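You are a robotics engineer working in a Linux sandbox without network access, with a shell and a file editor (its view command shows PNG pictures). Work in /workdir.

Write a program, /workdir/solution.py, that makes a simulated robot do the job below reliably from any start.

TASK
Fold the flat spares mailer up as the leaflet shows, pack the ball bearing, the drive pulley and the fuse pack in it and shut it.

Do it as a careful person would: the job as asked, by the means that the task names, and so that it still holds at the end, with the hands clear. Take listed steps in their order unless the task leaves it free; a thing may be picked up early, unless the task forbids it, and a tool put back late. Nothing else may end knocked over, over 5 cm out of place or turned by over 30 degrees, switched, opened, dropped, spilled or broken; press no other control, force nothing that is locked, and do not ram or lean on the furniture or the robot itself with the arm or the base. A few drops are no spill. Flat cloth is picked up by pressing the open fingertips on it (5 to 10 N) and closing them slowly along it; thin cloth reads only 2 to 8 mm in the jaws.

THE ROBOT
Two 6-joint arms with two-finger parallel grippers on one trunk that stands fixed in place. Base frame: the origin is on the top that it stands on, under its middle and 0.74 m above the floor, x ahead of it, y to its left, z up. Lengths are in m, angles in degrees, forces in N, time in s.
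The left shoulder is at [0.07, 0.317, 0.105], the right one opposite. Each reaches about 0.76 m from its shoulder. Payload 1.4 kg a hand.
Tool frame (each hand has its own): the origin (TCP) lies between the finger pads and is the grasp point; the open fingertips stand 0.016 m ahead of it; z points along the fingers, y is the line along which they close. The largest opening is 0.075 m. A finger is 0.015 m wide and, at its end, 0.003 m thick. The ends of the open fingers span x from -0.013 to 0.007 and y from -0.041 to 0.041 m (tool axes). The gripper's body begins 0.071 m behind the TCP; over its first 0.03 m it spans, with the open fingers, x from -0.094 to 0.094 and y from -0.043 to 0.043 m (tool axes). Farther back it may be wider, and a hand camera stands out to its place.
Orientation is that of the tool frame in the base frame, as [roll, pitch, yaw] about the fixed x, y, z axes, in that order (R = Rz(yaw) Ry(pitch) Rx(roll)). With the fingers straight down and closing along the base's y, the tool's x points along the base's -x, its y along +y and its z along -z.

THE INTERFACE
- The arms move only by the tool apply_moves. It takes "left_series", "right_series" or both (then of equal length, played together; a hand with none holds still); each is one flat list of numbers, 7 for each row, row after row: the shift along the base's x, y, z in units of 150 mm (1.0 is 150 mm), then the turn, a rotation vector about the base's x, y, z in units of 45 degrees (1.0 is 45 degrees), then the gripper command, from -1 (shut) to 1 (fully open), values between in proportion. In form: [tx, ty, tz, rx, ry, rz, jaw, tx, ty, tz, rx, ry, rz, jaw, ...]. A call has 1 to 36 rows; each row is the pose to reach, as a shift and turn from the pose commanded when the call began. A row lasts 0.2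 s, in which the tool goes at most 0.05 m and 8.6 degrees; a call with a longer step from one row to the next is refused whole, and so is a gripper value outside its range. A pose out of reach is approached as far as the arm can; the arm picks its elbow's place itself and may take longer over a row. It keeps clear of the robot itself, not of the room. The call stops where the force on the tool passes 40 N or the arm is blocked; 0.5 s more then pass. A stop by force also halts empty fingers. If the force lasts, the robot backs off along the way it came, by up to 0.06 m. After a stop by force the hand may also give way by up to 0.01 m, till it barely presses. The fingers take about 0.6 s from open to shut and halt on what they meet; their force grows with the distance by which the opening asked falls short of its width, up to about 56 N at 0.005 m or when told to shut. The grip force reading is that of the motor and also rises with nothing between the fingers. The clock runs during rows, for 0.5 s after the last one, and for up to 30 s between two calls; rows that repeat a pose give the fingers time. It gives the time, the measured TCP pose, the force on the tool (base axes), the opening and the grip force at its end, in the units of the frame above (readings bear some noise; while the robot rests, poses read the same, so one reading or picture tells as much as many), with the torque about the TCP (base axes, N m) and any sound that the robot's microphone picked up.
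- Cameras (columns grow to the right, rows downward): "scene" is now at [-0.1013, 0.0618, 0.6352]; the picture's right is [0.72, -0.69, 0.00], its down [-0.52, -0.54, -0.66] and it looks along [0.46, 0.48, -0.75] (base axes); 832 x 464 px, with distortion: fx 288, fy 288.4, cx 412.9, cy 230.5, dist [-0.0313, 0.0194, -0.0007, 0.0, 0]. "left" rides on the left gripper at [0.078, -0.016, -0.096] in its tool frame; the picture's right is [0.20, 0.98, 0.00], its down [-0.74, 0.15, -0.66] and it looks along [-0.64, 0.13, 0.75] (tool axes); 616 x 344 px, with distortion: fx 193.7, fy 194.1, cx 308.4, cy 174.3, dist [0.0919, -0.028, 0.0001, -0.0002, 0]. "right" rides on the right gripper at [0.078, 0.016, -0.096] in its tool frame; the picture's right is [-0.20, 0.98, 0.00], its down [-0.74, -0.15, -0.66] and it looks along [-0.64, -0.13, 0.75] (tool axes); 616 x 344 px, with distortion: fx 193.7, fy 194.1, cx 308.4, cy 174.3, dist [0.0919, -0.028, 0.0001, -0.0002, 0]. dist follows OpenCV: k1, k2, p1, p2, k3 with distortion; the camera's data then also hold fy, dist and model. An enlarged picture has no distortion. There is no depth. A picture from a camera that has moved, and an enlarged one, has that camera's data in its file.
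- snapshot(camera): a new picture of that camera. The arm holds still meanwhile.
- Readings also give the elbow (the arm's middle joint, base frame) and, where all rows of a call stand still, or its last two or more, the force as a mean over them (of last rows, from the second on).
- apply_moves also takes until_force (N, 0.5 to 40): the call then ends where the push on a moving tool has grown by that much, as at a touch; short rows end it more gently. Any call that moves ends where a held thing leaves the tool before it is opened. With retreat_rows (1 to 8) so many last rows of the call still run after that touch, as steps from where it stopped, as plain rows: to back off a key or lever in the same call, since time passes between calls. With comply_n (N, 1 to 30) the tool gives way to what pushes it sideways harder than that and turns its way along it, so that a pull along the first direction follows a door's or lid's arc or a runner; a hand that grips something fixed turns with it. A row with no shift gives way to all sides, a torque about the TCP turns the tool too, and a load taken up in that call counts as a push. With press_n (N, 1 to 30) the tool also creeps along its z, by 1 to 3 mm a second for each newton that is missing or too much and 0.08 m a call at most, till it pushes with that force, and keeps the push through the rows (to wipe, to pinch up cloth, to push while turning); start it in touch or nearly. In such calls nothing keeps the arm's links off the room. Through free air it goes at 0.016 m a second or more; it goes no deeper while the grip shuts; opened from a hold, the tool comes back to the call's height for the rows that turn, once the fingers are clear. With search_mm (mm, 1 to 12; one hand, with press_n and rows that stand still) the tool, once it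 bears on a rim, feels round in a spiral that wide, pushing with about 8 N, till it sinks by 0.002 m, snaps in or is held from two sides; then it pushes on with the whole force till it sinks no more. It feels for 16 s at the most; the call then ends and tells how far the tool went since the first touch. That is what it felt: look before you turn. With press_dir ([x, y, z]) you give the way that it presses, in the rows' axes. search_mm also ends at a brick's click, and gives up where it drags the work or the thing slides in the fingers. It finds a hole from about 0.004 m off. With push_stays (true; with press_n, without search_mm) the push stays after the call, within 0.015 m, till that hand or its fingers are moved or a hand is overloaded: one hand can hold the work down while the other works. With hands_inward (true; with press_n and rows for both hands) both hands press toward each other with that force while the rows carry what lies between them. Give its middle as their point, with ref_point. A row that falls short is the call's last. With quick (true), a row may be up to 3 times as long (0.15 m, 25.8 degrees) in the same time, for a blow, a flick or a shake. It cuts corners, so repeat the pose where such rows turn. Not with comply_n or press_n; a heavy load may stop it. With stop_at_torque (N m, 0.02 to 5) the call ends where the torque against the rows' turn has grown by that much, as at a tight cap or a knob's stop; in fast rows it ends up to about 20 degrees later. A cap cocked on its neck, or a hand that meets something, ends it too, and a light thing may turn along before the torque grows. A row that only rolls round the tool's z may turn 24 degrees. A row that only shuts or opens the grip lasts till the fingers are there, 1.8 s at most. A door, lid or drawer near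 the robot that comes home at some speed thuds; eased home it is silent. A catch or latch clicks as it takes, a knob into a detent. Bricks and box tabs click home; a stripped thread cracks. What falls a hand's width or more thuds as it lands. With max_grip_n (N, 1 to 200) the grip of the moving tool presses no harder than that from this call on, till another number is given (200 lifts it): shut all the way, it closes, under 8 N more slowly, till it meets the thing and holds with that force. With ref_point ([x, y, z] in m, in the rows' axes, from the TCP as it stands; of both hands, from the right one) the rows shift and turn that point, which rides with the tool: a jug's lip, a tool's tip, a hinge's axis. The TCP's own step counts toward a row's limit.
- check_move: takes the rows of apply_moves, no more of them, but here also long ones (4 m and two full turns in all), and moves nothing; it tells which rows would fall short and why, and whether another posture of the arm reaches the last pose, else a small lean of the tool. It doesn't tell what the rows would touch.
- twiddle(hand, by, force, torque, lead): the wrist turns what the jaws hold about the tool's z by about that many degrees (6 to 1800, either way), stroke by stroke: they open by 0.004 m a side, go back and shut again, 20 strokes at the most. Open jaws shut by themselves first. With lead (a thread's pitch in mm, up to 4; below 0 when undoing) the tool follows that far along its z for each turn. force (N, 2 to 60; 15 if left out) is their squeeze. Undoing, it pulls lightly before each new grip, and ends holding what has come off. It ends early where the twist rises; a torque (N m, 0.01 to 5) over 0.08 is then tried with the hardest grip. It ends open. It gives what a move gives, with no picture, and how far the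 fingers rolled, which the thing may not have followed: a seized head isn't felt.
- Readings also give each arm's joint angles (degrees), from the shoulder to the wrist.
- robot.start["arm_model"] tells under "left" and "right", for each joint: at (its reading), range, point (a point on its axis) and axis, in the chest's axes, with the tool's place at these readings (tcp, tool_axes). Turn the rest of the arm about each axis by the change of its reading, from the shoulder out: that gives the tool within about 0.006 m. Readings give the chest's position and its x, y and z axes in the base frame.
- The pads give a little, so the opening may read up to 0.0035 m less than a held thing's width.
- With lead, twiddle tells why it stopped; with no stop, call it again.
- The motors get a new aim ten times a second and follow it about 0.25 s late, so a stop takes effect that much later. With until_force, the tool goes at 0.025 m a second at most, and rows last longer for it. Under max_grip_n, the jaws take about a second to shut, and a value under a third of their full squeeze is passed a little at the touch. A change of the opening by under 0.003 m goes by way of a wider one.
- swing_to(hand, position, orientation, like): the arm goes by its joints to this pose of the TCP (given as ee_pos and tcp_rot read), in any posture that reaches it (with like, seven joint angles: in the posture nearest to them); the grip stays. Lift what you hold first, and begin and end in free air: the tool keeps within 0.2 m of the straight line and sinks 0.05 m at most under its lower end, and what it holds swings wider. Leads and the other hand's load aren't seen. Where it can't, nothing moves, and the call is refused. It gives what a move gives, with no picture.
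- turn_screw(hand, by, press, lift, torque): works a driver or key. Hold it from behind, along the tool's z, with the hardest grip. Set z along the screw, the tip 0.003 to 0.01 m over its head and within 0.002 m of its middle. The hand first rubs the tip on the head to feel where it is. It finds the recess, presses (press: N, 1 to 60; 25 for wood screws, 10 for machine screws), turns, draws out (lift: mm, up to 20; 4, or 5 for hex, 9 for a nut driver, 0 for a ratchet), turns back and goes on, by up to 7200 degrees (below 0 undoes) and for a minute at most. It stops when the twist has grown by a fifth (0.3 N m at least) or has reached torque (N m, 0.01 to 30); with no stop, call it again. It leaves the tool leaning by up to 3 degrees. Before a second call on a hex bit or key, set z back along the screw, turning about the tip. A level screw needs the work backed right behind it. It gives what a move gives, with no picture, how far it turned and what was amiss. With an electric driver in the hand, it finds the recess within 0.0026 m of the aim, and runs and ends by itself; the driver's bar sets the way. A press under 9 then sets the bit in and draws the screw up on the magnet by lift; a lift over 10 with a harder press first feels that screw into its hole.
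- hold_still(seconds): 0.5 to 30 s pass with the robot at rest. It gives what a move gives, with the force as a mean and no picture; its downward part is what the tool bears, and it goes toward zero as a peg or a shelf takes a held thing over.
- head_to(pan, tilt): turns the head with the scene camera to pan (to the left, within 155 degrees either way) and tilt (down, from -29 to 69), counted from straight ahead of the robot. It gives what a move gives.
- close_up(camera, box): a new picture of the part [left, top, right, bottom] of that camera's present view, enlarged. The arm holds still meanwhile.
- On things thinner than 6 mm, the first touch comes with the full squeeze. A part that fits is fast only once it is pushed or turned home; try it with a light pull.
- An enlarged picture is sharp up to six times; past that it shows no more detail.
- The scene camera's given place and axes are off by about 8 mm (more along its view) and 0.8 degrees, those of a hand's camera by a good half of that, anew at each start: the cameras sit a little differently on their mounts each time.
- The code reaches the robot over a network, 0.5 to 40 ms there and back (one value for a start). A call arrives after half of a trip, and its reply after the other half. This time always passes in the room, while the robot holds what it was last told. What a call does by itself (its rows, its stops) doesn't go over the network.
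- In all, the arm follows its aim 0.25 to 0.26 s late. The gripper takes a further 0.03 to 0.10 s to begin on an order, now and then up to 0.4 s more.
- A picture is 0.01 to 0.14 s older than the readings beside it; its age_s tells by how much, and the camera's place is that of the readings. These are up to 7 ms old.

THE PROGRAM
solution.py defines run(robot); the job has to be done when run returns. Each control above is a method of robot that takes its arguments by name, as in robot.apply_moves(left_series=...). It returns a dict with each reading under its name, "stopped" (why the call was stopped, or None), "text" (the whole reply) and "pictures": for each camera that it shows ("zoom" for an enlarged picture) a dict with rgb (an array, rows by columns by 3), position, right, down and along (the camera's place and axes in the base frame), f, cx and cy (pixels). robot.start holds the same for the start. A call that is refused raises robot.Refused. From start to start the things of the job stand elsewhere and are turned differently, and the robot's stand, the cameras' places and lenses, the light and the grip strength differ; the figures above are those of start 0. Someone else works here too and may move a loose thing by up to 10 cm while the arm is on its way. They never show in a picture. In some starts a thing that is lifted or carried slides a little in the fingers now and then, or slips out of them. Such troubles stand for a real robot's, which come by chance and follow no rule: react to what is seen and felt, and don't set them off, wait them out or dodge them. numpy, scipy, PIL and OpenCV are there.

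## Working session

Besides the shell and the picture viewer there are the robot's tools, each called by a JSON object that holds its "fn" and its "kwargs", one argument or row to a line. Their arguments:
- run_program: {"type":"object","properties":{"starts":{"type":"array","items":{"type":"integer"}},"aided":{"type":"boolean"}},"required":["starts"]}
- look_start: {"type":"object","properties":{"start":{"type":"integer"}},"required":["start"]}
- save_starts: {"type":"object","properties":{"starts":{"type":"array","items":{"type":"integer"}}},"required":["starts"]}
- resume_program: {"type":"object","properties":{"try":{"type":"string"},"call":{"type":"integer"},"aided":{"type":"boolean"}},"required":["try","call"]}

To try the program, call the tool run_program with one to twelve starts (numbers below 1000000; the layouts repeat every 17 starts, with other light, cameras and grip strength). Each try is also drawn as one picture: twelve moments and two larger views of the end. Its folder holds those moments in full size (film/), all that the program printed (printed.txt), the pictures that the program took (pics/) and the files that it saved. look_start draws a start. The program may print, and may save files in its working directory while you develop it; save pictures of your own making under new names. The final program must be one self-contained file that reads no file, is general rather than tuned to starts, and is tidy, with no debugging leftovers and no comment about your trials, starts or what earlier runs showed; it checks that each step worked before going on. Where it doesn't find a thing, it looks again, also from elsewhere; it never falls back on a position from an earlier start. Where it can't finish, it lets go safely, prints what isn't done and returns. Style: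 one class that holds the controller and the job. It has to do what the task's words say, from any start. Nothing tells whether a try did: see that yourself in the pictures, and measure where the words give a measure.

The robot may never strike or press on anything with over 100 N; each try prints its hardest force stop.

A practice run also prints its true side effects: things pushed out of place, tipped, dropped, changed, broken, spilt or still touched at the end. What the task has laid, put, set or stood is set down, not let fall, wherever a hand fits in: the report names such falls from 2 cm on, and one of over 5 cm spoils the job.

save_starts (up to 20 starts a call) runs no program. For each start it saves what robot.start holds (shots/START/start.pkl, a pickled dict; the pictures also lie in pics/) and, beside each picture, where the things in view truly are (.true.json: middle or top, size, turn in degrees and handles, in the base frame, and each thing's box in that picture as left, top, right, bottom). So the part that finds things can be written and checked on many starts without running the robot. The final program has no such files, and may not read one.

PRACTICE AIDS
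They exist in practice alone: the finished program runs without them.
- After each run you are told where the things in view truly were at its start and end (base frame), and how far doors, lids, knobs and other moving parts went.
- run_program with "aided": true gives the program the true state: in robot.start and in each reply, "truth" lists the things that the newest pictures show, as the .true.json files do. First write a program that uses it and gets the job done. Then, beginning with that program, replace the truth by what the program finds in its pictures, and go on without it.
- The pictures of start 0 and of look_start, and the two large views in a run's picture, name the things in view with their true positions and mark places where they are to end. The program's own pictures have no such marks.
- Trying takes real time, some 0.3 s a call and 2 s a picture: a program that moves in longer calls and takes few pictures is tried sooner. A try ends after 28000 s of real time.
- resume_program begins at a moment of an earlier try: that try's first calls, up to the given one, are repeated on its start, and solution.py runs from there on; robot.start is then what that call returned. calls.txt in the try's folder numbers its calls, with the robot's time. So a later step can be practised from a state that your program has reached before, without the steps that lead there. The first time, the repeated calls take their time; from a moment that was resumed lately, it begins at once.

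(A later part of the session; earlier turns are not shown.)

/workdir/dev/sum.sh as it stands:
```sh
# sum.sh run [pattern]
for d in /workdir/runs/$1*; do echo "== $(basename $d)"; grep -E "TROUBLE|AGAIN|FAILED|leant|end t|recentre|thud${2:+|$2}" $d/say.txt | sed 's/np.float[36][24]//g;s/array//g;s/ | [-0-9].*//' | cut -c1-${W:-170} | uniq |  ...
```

View /tmp/s.png

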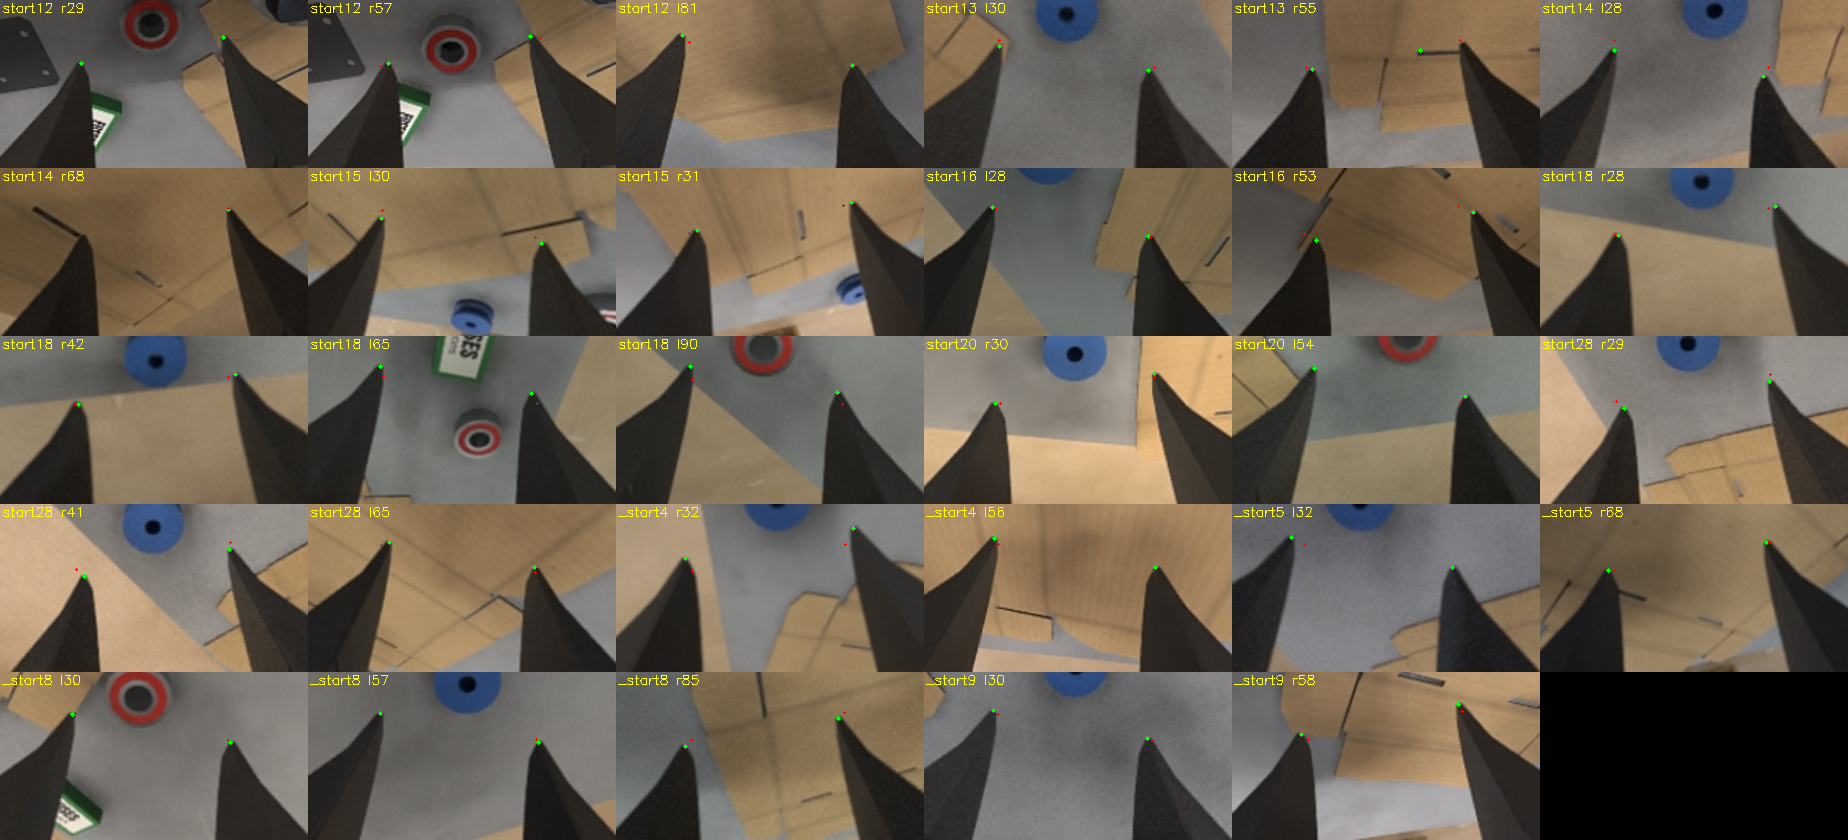

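```bash
cd /workdir; for s in 4 5 9 15 16 28 14; do grep -E "short" runs/083_start$s/say.txt | awk '{printf "%s/%d ", $3,$4; if(NR%10==0) printf "| "}'; echo; done; grep -B1 -m1 short runs/083_start9/say.txt | head -1 | cut -c1-200; awk '/OK 6/{f=1} /OK 7/{f=0} f' runs/083_start8/say.txt | grep -vE "^ +\(|obs" | sed 's/np.float[36][24]//g;s/array//g;s/ | [-0-9].*//' | cut -c1-120
```

```text
4.1/142 2.3/145 1.7/145 1.5/146 1.5/146 1.1/146 1.0/146 0.8/146 0.8/146 0.7/147 | 4.3/142 1.3/145 0.1/146 0.1/146 0.1/146 0.1/146 0.1/147 -0.1/147 -0.2/147 -0.3/147 | 
4.9/143 2.3/146 1.8/147 0.6/148 0.2/148 -0.0/149 -0.2/149 -0.3/149 -0.4/149 -0.4/149 | 7.9/144 4.1/148 0.4/152 -5.0/157 -5.2/157 -5.2/157 -4.7/157 -4.9/157 -4.9/157 -4.9/157 | hand/0 shut_lid/0 
3.9/142 1.2/145 0.4/145 0.2/145 0.1/145 0.1/146 0.1/146 0.1/146 -0.2/146 -0.2/146 | 7.2/145 3.7/148 0.9/152 -5.1/157 -5.1/158 -5.1/158 -5.1/158 -5.1/158 -5.1/158 -5.1/158 | 
4.1/143 0.3/146 -0.2/147 -0.3/147 -0.5/147 -0.5/147 -0.7/147 -0.8/147 -0.8/147 -0.9/148 | 6.6/144 3.2/147 0.8/150 -2.5/153 -4.1/154 -4.5/155 -4.6/155 -4.6/155 -4.6/155 -4.7/155 | 
4.1/143 1.2/146 0.4/147 0.6/147 0.6/147 0.6/147 0.6/147 0.4/147 0.3/147 0.0/147 | 4.1/140 1.2/143 0.4/144 0.5/144 0.4/144 0.2/144 0.2/144 0.2/144 0.0/144 0.1/144 | 
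5.1/143 2.5/146 1.9/147 1.6/147 1.4/147 1.1/147 0.7/148 0.5/148 0.2/148 0.2/149 | 8.8/145 5.5/149 0.9/153 -2.9/158 -3.1/158 -3.2/158 -3.1/158 -3.1/158 -3.2/158 -3.4/158 | 
7.1/143 3.0/147 1.9/148 -0.3/150 -1.6/152 -2.5/152 -2.6/152 -2.8/153 -3.2/153 -3.6/153 | 3.8/143 1.6/145 1.0/146 0.9/146 0.7/146 0.5/147 0.5/147 0.4/147 0.6/147 0.5/147 | hand/0 press_lid/0 hand/0 
[188] -63,-0.8,26.5 F-7,1,10 137/-4 ;187 -61,-0.9,24.6 F-8,-1,14 142/-14 ;188 | 286,9,1,-89,0 lbe=-14 lfe=-14 ls=142
[406] OK 6 fold_wings
[407] pick ball bearing [260. 508. -140.] 52.9 left 80 0
[415] gripped [249.2 509.1 457.5] [249.1 509.7 4.5] 45.4
[424] slid 0.6
[430] pick drive pulley [220. 596. -120.] 35.0 left 60 0
[436] TROUBLE put_in the drive pulley has moved
[443] pick drive pulley [265.2 557.1 7.5] 42.5 left 60 0
[450] gripped [266. 557. 112.5] [266.1 557.7 3.7] 42.2
  >>454 stopped in row 11 (left hand): the held thing left the tool; the commanded pose is now the measured one
[454] TROUBLE put_in stopped in row 11 (left hand): the held thing left the tool; the commanded pose is now the measured
[464] pick drive pulley [266. 557. 112.5] 42.3 left 60 0
[467] TROUBLE put_in the drive pulley is no longer there
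[487] pick drive pulley [341.8 396. 127.5] 48.3 left 20 0
[494] gripped [341.2 414.2 127.5] [340.5 415.5 2.1] 42.8
[502] slid -1.7
[508] pick fuse pack [422.4 491.5 85.2] 12.4 left 265.2 0
[518] gripped [410.6 507.4 84.9] [410.8 505.5 3.4] 39.0
[527] slid 1.3
```

```bash
cd /workdir; wc -l src/*
```

```text
  343 src/a_head.py
  115 src/a_track.py
   93 src/a_view.py
  338 src/b_ctrl.py
  190 src/c_bench.py
  101 src/c_blank.py
  297 src/d_fold.py
  222 src/f_job.py
 1699 total
```

```bash
cd /workdir; cat src/d_fold.py src/f_job.py
```

```text
    # ------------------------------------------------------------ folding

    def panel(self, name, angle=None):
        """Takes a panel's points from the flat blank to the base frame, with its own crease at this angle."""
        return flat_frame(self.place) @ folding(name, self.angles if angle is None else {**self.angles, name: angle})

    def wait(self, seconds):
        self.call('hold_still', seconds=seconds)

    def hold_down(self, hand, x, y, force=22, hold=(10, 22), z=CARD, point=(0, 0, 0)):
        """Presses the mailer onto the bench at a point on the hand's own side."""
        spot = self.at(SIDE[hand] * x, y, z)
        self.go(hand, *self.lift(hand, 70),
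                dict(to=vec(*spot[:2], 70), axes=self.hold(hand, *hold), jaw=0, point=point, swing=True),
                dict(to=spot + (0, 0, 12)), dict(to=spot, speed=25), dict(force=(0, 0, -force)))

    def hold_wall(self, hand, y=-15, force=10):
        """Holds the mailer down by a finger laid across the top of a side, clear of the other hand's work."""
        self.hold_down(hand, 92, y, force, hold=(0, 70), z=50, point=(0, -6 * SIDE[hand], -14))

    def pry_side(self, hand):
        """Lifts a side by the friction on its cut edge till it keeps a gap to the bench."""
        side, name = SIDE[hand], hand + ' side'
        self.hold_down(OTHER[hand], 78, 0, 21)
        self.go(hand, to=self.at(side * 147, 0, 14), axes=self.hold(hand, 0, 5), point=(0, -39 * side, 0),
                jaw=OPEN, swing=True)
        self.settle(hand)
        self.go(hand, dict(to=self.at(side * 144, 0, -0.5), speed=20), dict(rows=2))
        self.move(**{hand: dict(to=self.at(side * 141, 0, 0), force=self.toward(-14 * side, 0, -2)),
                     OTHER[hand]: dict(force=self.toward(9 * side, 0, -21))})
        self.say('in', h=HANDS)  # DEV
        for lift in (-0.5, 1, 2):
            if side * self.in_box(self.tip(hand))[0] > 142.7:
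                self.go(hand, force=self.toward(-14 * side, 0, lift), rows=2)
                self.say('unstick', h=hand)  # DEV
        path = []
        for angle in range(0, 29, 4):
            pose = self.panel(name, angle)
            path.append(dict(to=apply(pose, (side * 141, 0, 0.5)), axes=self.hold(hand, 0, 5 - angle / 4),
                             force=pose[:3, :3] @ (-14 * side, 0, min(5, 0.4 * angle)), speed=20))
        self.go(hand, *path)
        self.say('pried', h=hand)  # DEV
        self.wait(6)
        self.say('held', h=hand)  # DEV
        self.move(**{hand: [dict(force=(0, 0, 0)), dict(to=self.at(side * 152, 0, 22))],
                     OTHER[hand]: dict(force=self.toward(2 * side, 0, -21))})
        self.go(OTHER[hand], *self.lift(OTHER[hand], 25))

    def raise_side(self, hand):
        side, name = SIDE[hand], hand + ' side'
        self.hold_down(OTHER[hand], 35, 0, 22)
        self.say('rests')  # DEV
        self.go(hand, to=self.at(side * 152, 0, 12), axes=self.hold(hand, 0, 58), jaw=0, point=(0, 0, 0), swing=True)
        self.settle(hand)
        self.go(hand, dict(to=self.at(side * 146, 0, 1), speed=20), dict(to=self.at(side * 125, 0, 1), speed=20))
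        self.say('under', h=hand)  # DEV
        if side * self.in_box(self.tip(hand))[0] > 135:
            raise Failed(f'the finger did not get under the {name}')

        def push(angle, force):
            pose = self.panel(name, angle)
            return dict(to=apply(pose, (side * (125 + angle / 30), 0, -0.4)), force=pose[:3, 2] * force)

        self.go(hand, *[push(angle, 5 if angle < 60 else 3.5) for angle in range(15, 136, 10)])
        self.WATCH = (name, hand + ' back ear')  # DEV
        self.ease(hand, push(142, 9), push(149, 11))
        for _ in range(10):
            x, _, z = self.in_box(self.tip(hand))
            short = 147 - heading((side * x - 91.5, z - CARD / 2))
            self.note('short', short, self.T and self.tang()[name])  # DEV
            self.go(hand, dict(push(149, np.clip(9.5 + 0.6 * short, 7, 11.5)), rows=3))
        self.say('over', h=hand)  # DEV
        self.go(hand, push(140, 4), *[push(angle, 0) for angle in range(125, 60, -20)])
        self.angles.update({name: 88.0, hand + ' front ear': -22.0, hand + ' back ear': -22.0})

    def grip_pose(self, name, angle, spot, along, thumb):
        """Leg to a grip on a panel: the tips at `spot`, the fingers along one way, their straight edges another."""
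        pose = self.panel(name, angle)
        along = unit(vec(*along))
        across = unit(np.cross(along, thumb))
        return dict(to=apply(pose, spot), axes=pose[:3, :3] @ np.array([np.cross(across, along), across, along]).T)

    def pinch_fold(self, hand, name, x, y, slants, first, most, last):
        """Pinches an ear or a wing at x, y from its outer edge, bends it too far, and lets go where it stays.

        Of the fingers' slants toward the base's middle, it takes the first that leaves the joints room.
        """
        def grip(angle, slant, out=0):
            along = unit(vec(-np.sign(x), -np.sign(y) * slant, 0))
            return self.grip_pose(name, angle, vec(x, y, CARD / 2) - out * along, along, (0, -np.sign(y), 0))

        slant = max(slants, key=lambda slant: min(7, self.room(
            hand, [grip(first, slant, 38), grip(first, slant), grip(most, slant), grip(last, slant, 38)])))
        outside, astride = (dict(grip(first, slant), to=grip(min(first, self.angles[name] + 25), slant, out)['to'])
                            for out in (38, 0))
        self.go(hand, **outside, jaw=66, point=(0, 0, 0), swing=True)
        self.go(hand, astride, dict(grip(first, slant), jaw=0, rows=7), dict(rows=2))
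        self.say('pinched', slant, h=hand)  # DEV
        if self.opening(hand) < 1:
            raise Failed(f'the fingers missed the {name}')
        self.go(hand, *[grip(angle, slant) for angle in np.linspace(first, most, 13)[1:]])
        self.wait(9)
        self.say('over', h=hand)  # DEV
        self.angles[name] = min(last, 0.59 * most)
        self.go(hand, *[grip(angle, slant) for angle in np.linspace(most, last, 7)[1:]],
                dict(jaw=26, rows=3), grip(last, slant, 38))

    def side_grip(self, hand, angle, y, depth):
        """Leg that sets the fingers astride the hand's own side, this far below its top."""
        side = SIDE[hand]
        return self.grip_pose(hand + ' side', angle, (side * (139.7 - depth), y, CARD / 2), (-side, 0, 0), (0, -1, 0))

    def fold_ear(self, hand, end):
        """Folds an ear in while the other hand holds its own side, leant out of the way."""
        name, other, way = f'{hand} {end} ear', OTHER[hand], 1 if end == 'back' else -1

        def holder(angle, depth=18):
            return self.side_grip(other, angle, -30 * way, depth)

        self.go(other, dict(holder(85, -20), jaw=50, point=(0, 0, 0), swing=True), holder(85), dict(jaw=0, rows=4),
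                holder(66))
        self.angles[hand + ' side'] = 83.0
        self.pinch_fold(hand, name, SIDE[hand] * 123, 100 * way, (0, 0.05, 0.1, 0.15, 0.2),
                        max(4, self.angles[name] + 20), 157, 93 + way)
        self.rest(hand)
        self.go(other, holder(91), dict(jaw=25, rows=3), holder(91, -20))

    def straighten_side(self, hand):
        angle = self.angles[hand + ' side']
        self.go(hand, dict(self.side_grip(hand, angle, 0, -20), jaw=50, point=(0, 0, 0), swing=True),
                self.side_grip(hand, angle, 0, 18), dict(jaw=0, rows=4), self.side_grip(hand, 94, 0, 18), dict(rows=15),
                dict(jaw=25, rows=3), self.side_grip(hand, 92, 0, -20))

    def front_pose(self, wall, roll):
        """Takes the inner wall's points to the base frame, for the front wall's angle and the roll over it."""
        return flat_frame(self.place) @ folding('inner', dict(front=wall, top=roll / 2, inner=roll / 2))

    def slip_under(self, hand, x, y, turn, lean, toward):
        """Lays a finger under a flat panel at x, y while the other hand lifts that end of the mailer."""
        side, other = SIDE[hand], OTHER[hand]

        def grip(depth):
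            return self.side_grip(other, 90, 10 * np.sign(y), depth)

        raised = dict(to=grip(24)['to'] + (0, 0, 34), axes=rot(*self.toward(7 * np.sign(y), 0, 0)) @ grip(24)['axes'])
        self.move(**{other: dict(**grip(-25), jaw=50, point=(0, 0, 0), swing=True),
                     hand: dict(to=self.at(side * (x + 44), y, 40), axes=self.hold(hand, turn, lean - 8 * (y < 0), toward),
                                jaw=OPEN, point=(0, -39 * side * np.sign(y), 0), swing=True)})
        self.move(**{other: [grip(24), dict(jaw=0, rows=5), raised], hand: dict(to=self.at(side * (x + 44), y, 15))})
        self.say('lifted', h=HANDS)  # DEV
        self.go(hand, dict(to=self.at(side * x, y, 15), axes=self.hold(hand, turn, lean, toward), speed=40),
                dict(to=self.at(side * x, y, 7), speed=20))
        self.go(other, {**grip(24), 'speed': 30}, dict(jaw=25, rows=3), grip(-25))
        self.say('down', h=HANDS)  # DEV

    def raise_front(self, hand, most=100):
        """Raises the front wall on one finger, then pinches the inner wall and breaks its crease."""
        side = SIDE[hand]
        self.hold_down(OTHER[hand], 40, 18, 20, hold=(90, 35, 90, -12))

        def push(wall):
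            pose = self.front_pose(wall, 12)
            return dict(to=apply(pose, (side * 64, -144, min(-1, wall / 4 - 15))), force=3 * pose[:3, 2],
                        axes=self.hold(hand, 165 - wall * 5 / 6, 52 - wall / 6))

        def grip(wall, roll, force=0, depth=26):
            self.angles.update(front=wall, top=min(12, roll / 2))
            leg = self.grip_pose('inner', roll - self.angles['top'], (side * 60, depth - 168.4, CARD / 2),
                                 (-0.7 * side, 1, 0), (side, 0, 0))
            return dict(leg, force=-force * self.panel('front')[:3, 2])

        self.go(hand, *[push(wall) for wall in range(20, 81, 10)],
                dict(grip(85, 0), point=(0, 0, 0), jaw=10), dict(jaw=0, rows=4))
        self.say('pinched', h=hand)  # DEV
        self.go(hand, *[grip(85 - roll / 2, roll, min(5, roll / 10)) for roll in np.linspace(0, most, 6)[1:]])
        self.wait(5)
        self.say('over', h=hand)  # DEV
        self.go(hand, grip(40, 75, 2), grip(45, 52), dict(jaw=25, rows=3), grip(45, 52, depth=-15))
        self.angles.update(front=43, top=1, inner=53)
        self.say('free', h=hand)  # DEV

    def roll_front(self, hand):
        """Sweeps the inner wall over the ears with the far finger and squeezes its tabs home."""
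        def fingers(near, far, z, push=0, press=0):
            return dict(to=self.at(SIDE[hand] * 50, (near + far) / 2, z), jaw=far - near, speed=40,
                        axes=self.hold(hand, 90, 30), force=self.toward(0, push, -press))

        self.hold_down(OTHER[hand], 40, 18, 20, hold=(90, 35, 90, -12))
        self.go(hand, *self.lift(hand, 105), dict(fingers(-134, -130, 105), swing=True), fingers(-134, -130, 68))
        self.ease(hand, fingers(-102, -98, 80, 2), fingers(-80, -64, 78, 2, 2), fingers(-82, -39, 70, 2, 5),
                   fingers(-81, -38, 55, -1, 9), fingers(-79, -38, 42, -2, 10), fingers(-75, -38, 28, -2, 8),
                   fingers(-72, -40, 14, 0, 4))
        if self.tip(hand)[2] > 26:
            raise Failed('the inner wall does not go down')
        self.ease(hand, fingers(-71, -49, 12), fingers(-66, -66, 12), dict(rows=5))
        self.say('squeezed', h=hand)  # DEV
        self.angles.update(front=90, top=85, inner=95)
        self.hold_down(OTHER[hand], 45, -63, 28, hold=(0, 15), z=54)
        for jaw in (12, 0, 14, 0, 13, 0, 16):
            self.ease(hand, dict(jaw=jaw, rows=5))
            if self.clicks > 1:
                break
        self.go(OTHER[hand], *self.lift(OTHER[hand], 80))
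        self.go(hand, jaw=30, rows=3)

    def raise_back(self, hand):
        """Raises the back wall and the lid on a finger under the flap, then pinches the flap and folds it."""
        side = SIDE[hand]
        self.hold_down(OTHER[hand], 25, 0, 20, hold=(90, 35, 90, 9))

        def carry(wall):
            self.angles.update(back=wall, lid=6)
            pose = self.panel('flap')
            return dict(to=apply(pose, (side * 55, 270, min(-1, (wall - 84) / 6))), force=1.5 * pose[:3, 2],
                        axes=self.hold(hand, 1.17 * wall - 15, 56 + wall / 9, 75 + 0.17 * wall))

        def grip(wall, flap, out=0):
            self.angles.update(back=wall, lid=3, flap=flap)
            return self.grip_pose('flap', flap, (side * (55 + out), 270, CARD / 2), (-3.5 * side, -1, 0), (0, -1, 0))

        self.ease(hand, *[carry(wall) for wall in np.linspace(12, 86, 7)])
        self.go(hand, dict(grip(88, 0), point=(0, 0, 0), jaw=10, speed=40), dict(jaw=0, rows=4))
        self.say('pinched', h=hand)  # DEV
        self.wait(6)
        self.ease(hand, *[dict(grip(np.interp(flap, (10, 50, 127), (72, 52, 38)), flap), force=(0, 0, 0))
                          for flap in np.linspace(10, 127, 9)])
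        self.wait(8)
        self.go(hand, grip(41, 110), grip(44, 92), grip(46, 76), dict(jaw=25, rows=3), grip(46, 76, 45))

    def fold_wing(self, hand, wing):
        if hand == wing:
            self.pinch_fold(hand, wing + ' wing', SIDE[wing] * 108, 185, (-0.05, -0.1, 0, -0.15, -0.2), 22, 119, 70)
        else:
            over = dict(to=self.at(SIDE[hand] * 90, 60, 150), axes=self.hold(hand, 0, 35, 0), swing=True)
            self.go(hand, over)
            self.pinch_fold(hand, wing + ' wing', SIDE[wing] * 104, 157, (-0.17, -0.1, -0.25, -0.05), 96, 150, 96)
            self.go(hand, over)

    def shut_lid(self, hand):
        """Swings the lid over on the far finger, tucks the flap in with the near one and lowers both."""
        side, other, wall, lid = SIDE[hand], OTHER[hand], self.angles['back'], self.angles['lid']

        def push(wall, lid, force, y=207, jaw=OPEN):
            self.angles.update(back=wall, lid=lid)
            pose = self.panel('lid')
            x, gap, drag, lean = (np.interp(wall + lid, (35, 90, 120, 140), values) for values in (
                (62, 58, 52, 48), (-15, -1, -2, -3), (0, 0, -0.2, -0.3), (58, 62, 50, 35)))
            axes, point = self.hold(hand, min(90, wall + lid), lean), (0, -39 * side, 0)
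            if not jaw:
                gap, drag, axes, point = -5, 0.4, self.hold(hand, 45, 55), (0, 0, 0)
            return dict(to=apply(pose, (side * x, y, gap)), axes=axes, jaw=jaw, point=point,
                        force=force * pose[:3, :3] @ (0, drag, 1))

        def tuck(lid, flap, force, reach=27, spare=0):
            self.angles.update(back=90, lid=lid, flap=flap)
            far = apply(folding('lid', self.angles), (side * 48, 208, -3))
            near = apply(folding('flap', self.angles), (side * 48, 245.2 + reach, 0))
            jaw = min(OPEN, norm(far - near) + spare)
            return dict(to=self.at(*(far + unit(near - far) * jaw / 2)), jaw=jaw, point=(0, 0, 0), speed=30, rows=2,
                        axes=self.hold(hand, 90, 35, 90, heading((far - near)[1:])), force=force * self.panel('lid')[:3, 2])

        shares = np.linspace(0.02, 1, 5)
        if lid < 38:
            behind, *path = [push(wall + share * (90 - wall), lid + 6 * share, 2.3 * share) for share in shares]
            path += [push(90, angle, 2.5) for angle in (20, 30, 40, 50) if angle > lid + 6]
        else:
            # A lid that is bent already is pushed near its crease, or its wings would jam on the ears.
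            behind, *path = [push(wall - 8 + share * (98 - wall), lid, 4 * share, 136, 0) for share in shares]
            path += [push(90, 59, force, y, 0) for y, force in ((160, 3), (185, 2.5), (207, 2.2))]
            path += [dict(path[-1], jaw=OPEN, point=(0, -39 * side, 0), speed=25)]
        self.hold_wall(other, -48, 17)
        self.go(other, force=self.toward(-2.5 * side, 0, -17))
        self.go(hand, dict(behind, to=behind['to'] + self.toward(55 * side, 0, 5), swing=True), behind)
        self.ease(hand, *path)
        self.ease(hand, tuck(59, 74, 2.5, spare=25), tuck(60, 78, 2.5), tuck(61, 94, 2.5), tuck(62, 108, 2.5))
        self.go(other, dict(force=(0, 0, 0)), dict(to=self.at(-125 * side, -45, 54)))
        self.ease(hand, tuck(67, 109, 2.5), tuck(71, 109, 2.5), tuck(75, 107, 2.5, 23), tuck(78, 102, 3, 15),
                  tuck(81, 96, 3.5, 4, 2), tuck(85, 92, 4, -6, 3), tuck(91, 90, 4, -11, 3))
        self.wait(8)
        self.say('low', h=hand)  # DEV
        self.ease(hand, dict(to=self.target(hand)[:3, 3] + (0, 0, 24), force=(0, 0, 0), speed=10))
        self.go(hand, *self.lift(hand, 125))

    def press_lid(self, hand):
        """Presses the lid level with the front wall, a fingertip on each."""
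        self.go(hand, dict(to=self.at(0, -54, 95), axes=self.hold(hand, 90, 20, 90, -3), jaw=21, point=(0, 0, 0), swing=True),
                dict(to=self.at(0, -54, 66)))
        self.settle(hand, within=1.5)
        self.ease(hand, dict(to=self.at(0, -54, 52), speed=15), dict(force=(0, 0, -6)))
        self.wait(8)
        self.say('pressed', h=hand)  # DEV
        if self.tip(hand)[2] > 58:
            raise Failed('the lid does not go down level')
        self.go(hand, dict(to=self.at(0, -54, 64), force=(0, 0, 0), speed=10))
        self.go(hand, *self.lift(hand, 110))


    # ------------------------------------------------------------ the job

    def observe(self, *options):
        """Finds the mailer anew. Each option bounds some creases; the one best borne out gives their angles."""
        options = options or ({},)
        extremes = [{**self.angles, **{name: bounds[end] for name, bounds in ranges.items()}}
                    for ranges in options for end in (0, 1)]
        points = np.vstack([apply(flat_frame(self.place) @ folding(name, angles), EDGES[name][0])
                            for name in PANELS for angles in extremes])
        for slide, margin in ((32, vec(12, 0, 0)), (112, vec(100, 100, 0))):
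            view = self.look_at(np.vstack([points - margin, points + margin]))
            fits = [(*fit_mailer(view, self.place, self.angles, ranges, slide), ranges) for ranges in options]
            [self.compare(*fit) for fit in fits]  # DEV
            _, borne, place, angles, ranges = max(fits, key=lambda fit: fit[0])
            if borne > 0.88:
                break
        if borne < 0.7:
            raise Failed('the mailer is not to be made out')
        self.place = place
        self.angles.update({name: angles[name] for name in ranges})
        return ranges

    def recentre(self):
        """Slides the mailer back to the work spot if it has strayed."""
        goal = self.spot + self.arms_offset()
        if norm((goal - self.place) / (16, 28, 8)) < 1:
            return
        self.say('recentre', goal - self.place)  # DEV
        standing = [hand for hand in HANDS if self.angles[hand + ' side'] > 60]
        if not standing:
            return self.drag_blank()
        hand = max(standing, key=lambda hand: self.room(hand, [self.side_grip(hand, 88, -10, -25)]))
        self.go(hand, dict(self.side_grip(hand, 88, -10, -25), jaw=36, point=(0, 0, 0), swing=True),
                self.side_grip(hand, 88, -10, 20), dict(jaw=0, rows=5))
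        self.place = goal
        self.go(hand, dict(self.side_grip(hand, 88, -10, 20), speed=40), dict(rows=2), dict(jaw=25, rows=3),
                self.side_grip(hand, 88, -10, -25))
        self.rest()
        self.observe()

    def attempt(self, step, *arguments):
        """Runs a step and takes the hands away. Tells whether it ran through."""
        try:
            step(*arguments)
            self.rest()
            return True
        except (Failed, self.robot.Refused) as trouble:
            print(f'A step was cut short: {trouble}')
            self.say('TROUBLE', step.__name__, str(trouble)[:160])  # DEV
            self.let_go()
            return False

    def insist(self, step, least, *options):
        """Repeats a step till the picture shows the creases folded as far as `least` asks."""
        for tries_left in range(3, -1, -1):
            wanting = [name for name, angle in least.items() if self.angles[name] < angle]
            if not wanting:
                return
            if not tries_left:
                raise Failed(f'the {wanting[0]} does not stay folded')
            if tries_left < 3: self.again(wanting)  # DEV
            self.recentre()
            self.attempt(step)
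            self.observe(*options)

    def clear_spot(self):
        """Chooses the work spot, and parks the parts that lie on it or on the blank's way there."""
        def merit(spot):
            pose = flat_frame(spot)
            tray = footprint(apply(pose, EDGES['base'][0]))
            cramped = (self.clear[footprint(apply(pose, OUTLINE), apply(pose, ELBOW_ROOM))] < 10).sum()
            return min(self.inland[tray].min(), 15) - cramped / 40 - abs(spot - WORK_SPOT).sum() / 4

        self.spot = max((WORK_SPOT + (-y / 6, y, y / 9) for y in range(-30, 61, 15)), key=merit)
        first, last = (apply(flat_frame(place), BLANK_MIDDLE) for place in (self.place, self.spot))
        turn = wrap(self.spot[2] - self.place[2])
        poses = [frame(first + min(1, share) * (last - first), rot(z=self.place[2] + max(0, share - 1) * turn))
                 for share in np.linspace(0, 2, 41)]
        from_work = distance_from(footprint(*[apply(pose, OUTLINE - BLANK_MIDDLE) for pose in poses],
                                            apply(flat_frame(self.spot), ELBOW_ROOM)))
        self.say('spot', self.spot);self.drawmap('map.png', from_work == 0)  # DEV
        for name in sorted(self.parts, key=lambda name: norm((self.parts[name] - self.spot)[:2]), reverse=True):
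            for _ in range(4):
                if name not in self.parts:
                    self.seek_part(name)
                if (on_map(from_work, self.parts[name]) > 34
                        or self.attempt(lambda: self.park(name, *self.pick_up(name), from_work))):
                    break

    def lay_out(self):
        self.clear_spot()
        self.say('cleared')  # DEV
        self.drag_blank()
        self.say('dragged')  # DEV
        self.calibrate()
        self.drag_blank()
        if self.T: self.tie()  # DEV

    def fold_sides(self):
        def step():
            if self.angles[hand + ' side'] < (20 if hand in tried else 5):
                self.pry_side(hand)
            tried.add(hand)
            self.raise_side(hand)

        tried = set()
        for hand in HANDS:
            self.attempt(self.pry_side, hand)
        self.observe({hand + ' side': (0, 15) for hand in HANDS})
        for hand in HANDS:
            self.insist(step, {hand + ' side': 80},
                        {hand + ' side': (0, 95), hand + ' front ear': (-50, 5), hand + ' back ear': (-50, 5)})

    def fold_ears(self):
        for hand in HANDS[::-1]:
            for end in ('back', 'front'):
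                name = f'{hand} {end} ear'
                self.insist(lambda: self.fold_ear(hand, end), {name: 87}, {**STANDING_SIDES, name: (-50, 110)})

    def fold_front(self):
        def lift():
            self.slip_under('right', 64, -144, 165, 52, 90)
            self.raise_front('right')

        self.WATCH = ('front', 'top', 'inner', 'right front ear', 'right side')  # DEV
        self.insist(lift, dict(front=28, inner=40), dict(STANDING_SIDES, front=(0, 70), inner=(0, 75)))
        self.clicks = 0
        for hand in ('right', 'left', 'right'):
            if hand == 'left': self.again('latch')  # DEV
            self.recentre()
            for leaning in [hand for hand in HANDS if self.angles[hand + ' side'] < 80]:
                self.say('straighten', leaning)  # DEV
                self.attempt(self.straighten_side, leaning)
                self.observe(STANDING_SIDES)
            self.attempt(self.roll_front, hand)
            self.observe(dict(front=(88, 90), top=(84, 86), inner=(94, 96)),
                         dict(STANDING_SIDES, front=(30, 60), top=(0, 35), inner=(40, 80)))
            if self.angles['front'] < 82:
                self.clicks = 0
            elif self.clicks > 1:
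                break
        if self.angles['front'] < 82:
            raise Failed("the front wall's tabs do not take")
        self.angles.update(front=89.5, top=84, inner=95.5,
                           **{f'{hand} {name}': 89.5 for hand in HANDS for name in ('side', 'front ear')})

    def fold_back(self):
        def step():
            self.slip_under('right', 55, 270, -15, 56, 75)
            self.raise_back('right')

        self.WATCH = ('back', 'lid', 'flap')  # DEV
        self.insist(step, dict(back=25, flap=55), dict(back=(0, 60), flap=(0, 90)))

    def fold_wings(self):
        for wing in HANDS:
            name = wing + ' wing'
            self.insist(lambda: self.fold_wing(wing, wing), {name: 58}, {'back': (20, 55), name: (0, 85)})
        for wing in HANDS:
            name = wing + ' wing'
            self.insist(lambda: self.fold_wing(OTHER[wing], wing), {name: 80}, {'back': (20, 55), name: (50, 100)})

    def packed(self, name):
        """Whether the head sees a part in the tray, clear of where the wings and the flap go."""
        view = self.look_at(apply(flat_frame(self.place), circle(120, 20)))
        if not self.see_part(name, view, self.place, CARD, within=7):
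            return False
        x, y, _ = self.in_box(self.parts[name] * (1, 1, 0))
        return abs(x) < 60 and -31 < y < 44

    def pack(self):
        for name in PARTS:
            for tries_left in range(5, -1, -1):
                if not tries_left:
                    raise Failed(f'the {name} would not go into the mailer')
                if name not in self.parts:
                    self.seek_part(name)
                self.recentre()
                self.attempt(self.put_in, name)
                self.observe()
                if self.packed(name):
                    break

    def lid_is_down(self):
        down = dict(back=(85, 89), lid=(82, 95), flap=(85, 92))
        sprung = [dict(back=(34, 56), lid=(lid, lid + 12), flap=(74, 76)) for lid in range(0, 60, 12)]
        return self.observe(down, *sprung) is down

    def shut(self):
        self.WATCH = ('back', 'lid', 'flap', 'left side', 'right side')  # DEV
        down = False
        for tries in range(4):
            if tries: self.again('shut')  # DEV
            if not down:
                self.recentre()
                self.attempt(self.shut_lid, 'right')
                if not self.lid_is_down():
                    continue
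            pressed = self.attempt(self.press_lid, 'right')
            down = self.lid_is_down()
            if pressed and down:
                return
        raise Failed('the lid does not stay shut')

    def work(self):
        """Does the stages in their order. If one can't be done, lets go and tells what is left."""
        stages = {'finding the things': self.survey, 'laying out the blank': self.lay_out,
                  'the sides': self.fold_sides, 'the ears': self.fold_ears, 'the front wall': self.fold_front,
                  'the back wall and the flap': self.fold_back, 'the wings': self.fold_wings,
                  'packing the parts': self.pack, 'shutting the lid': self.shut}
        for done, stage in enumerate(stages.values()):
            if done < self.FROM: continue  # DEV
            try:
                stage()
                self.say('OK', done, stage.__name__)  # DEV
            except (Failed, self.robot.Refused) as trouble:
                self.say('FAILED', str(trouble)[:150])  # DEV
                self.let_go()
                print(f'Stopped: {trouble}. Not done: {", ".join(list(stages)[done:])}.')
                return
        print('The mailer is folded, packed and shut.')
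```

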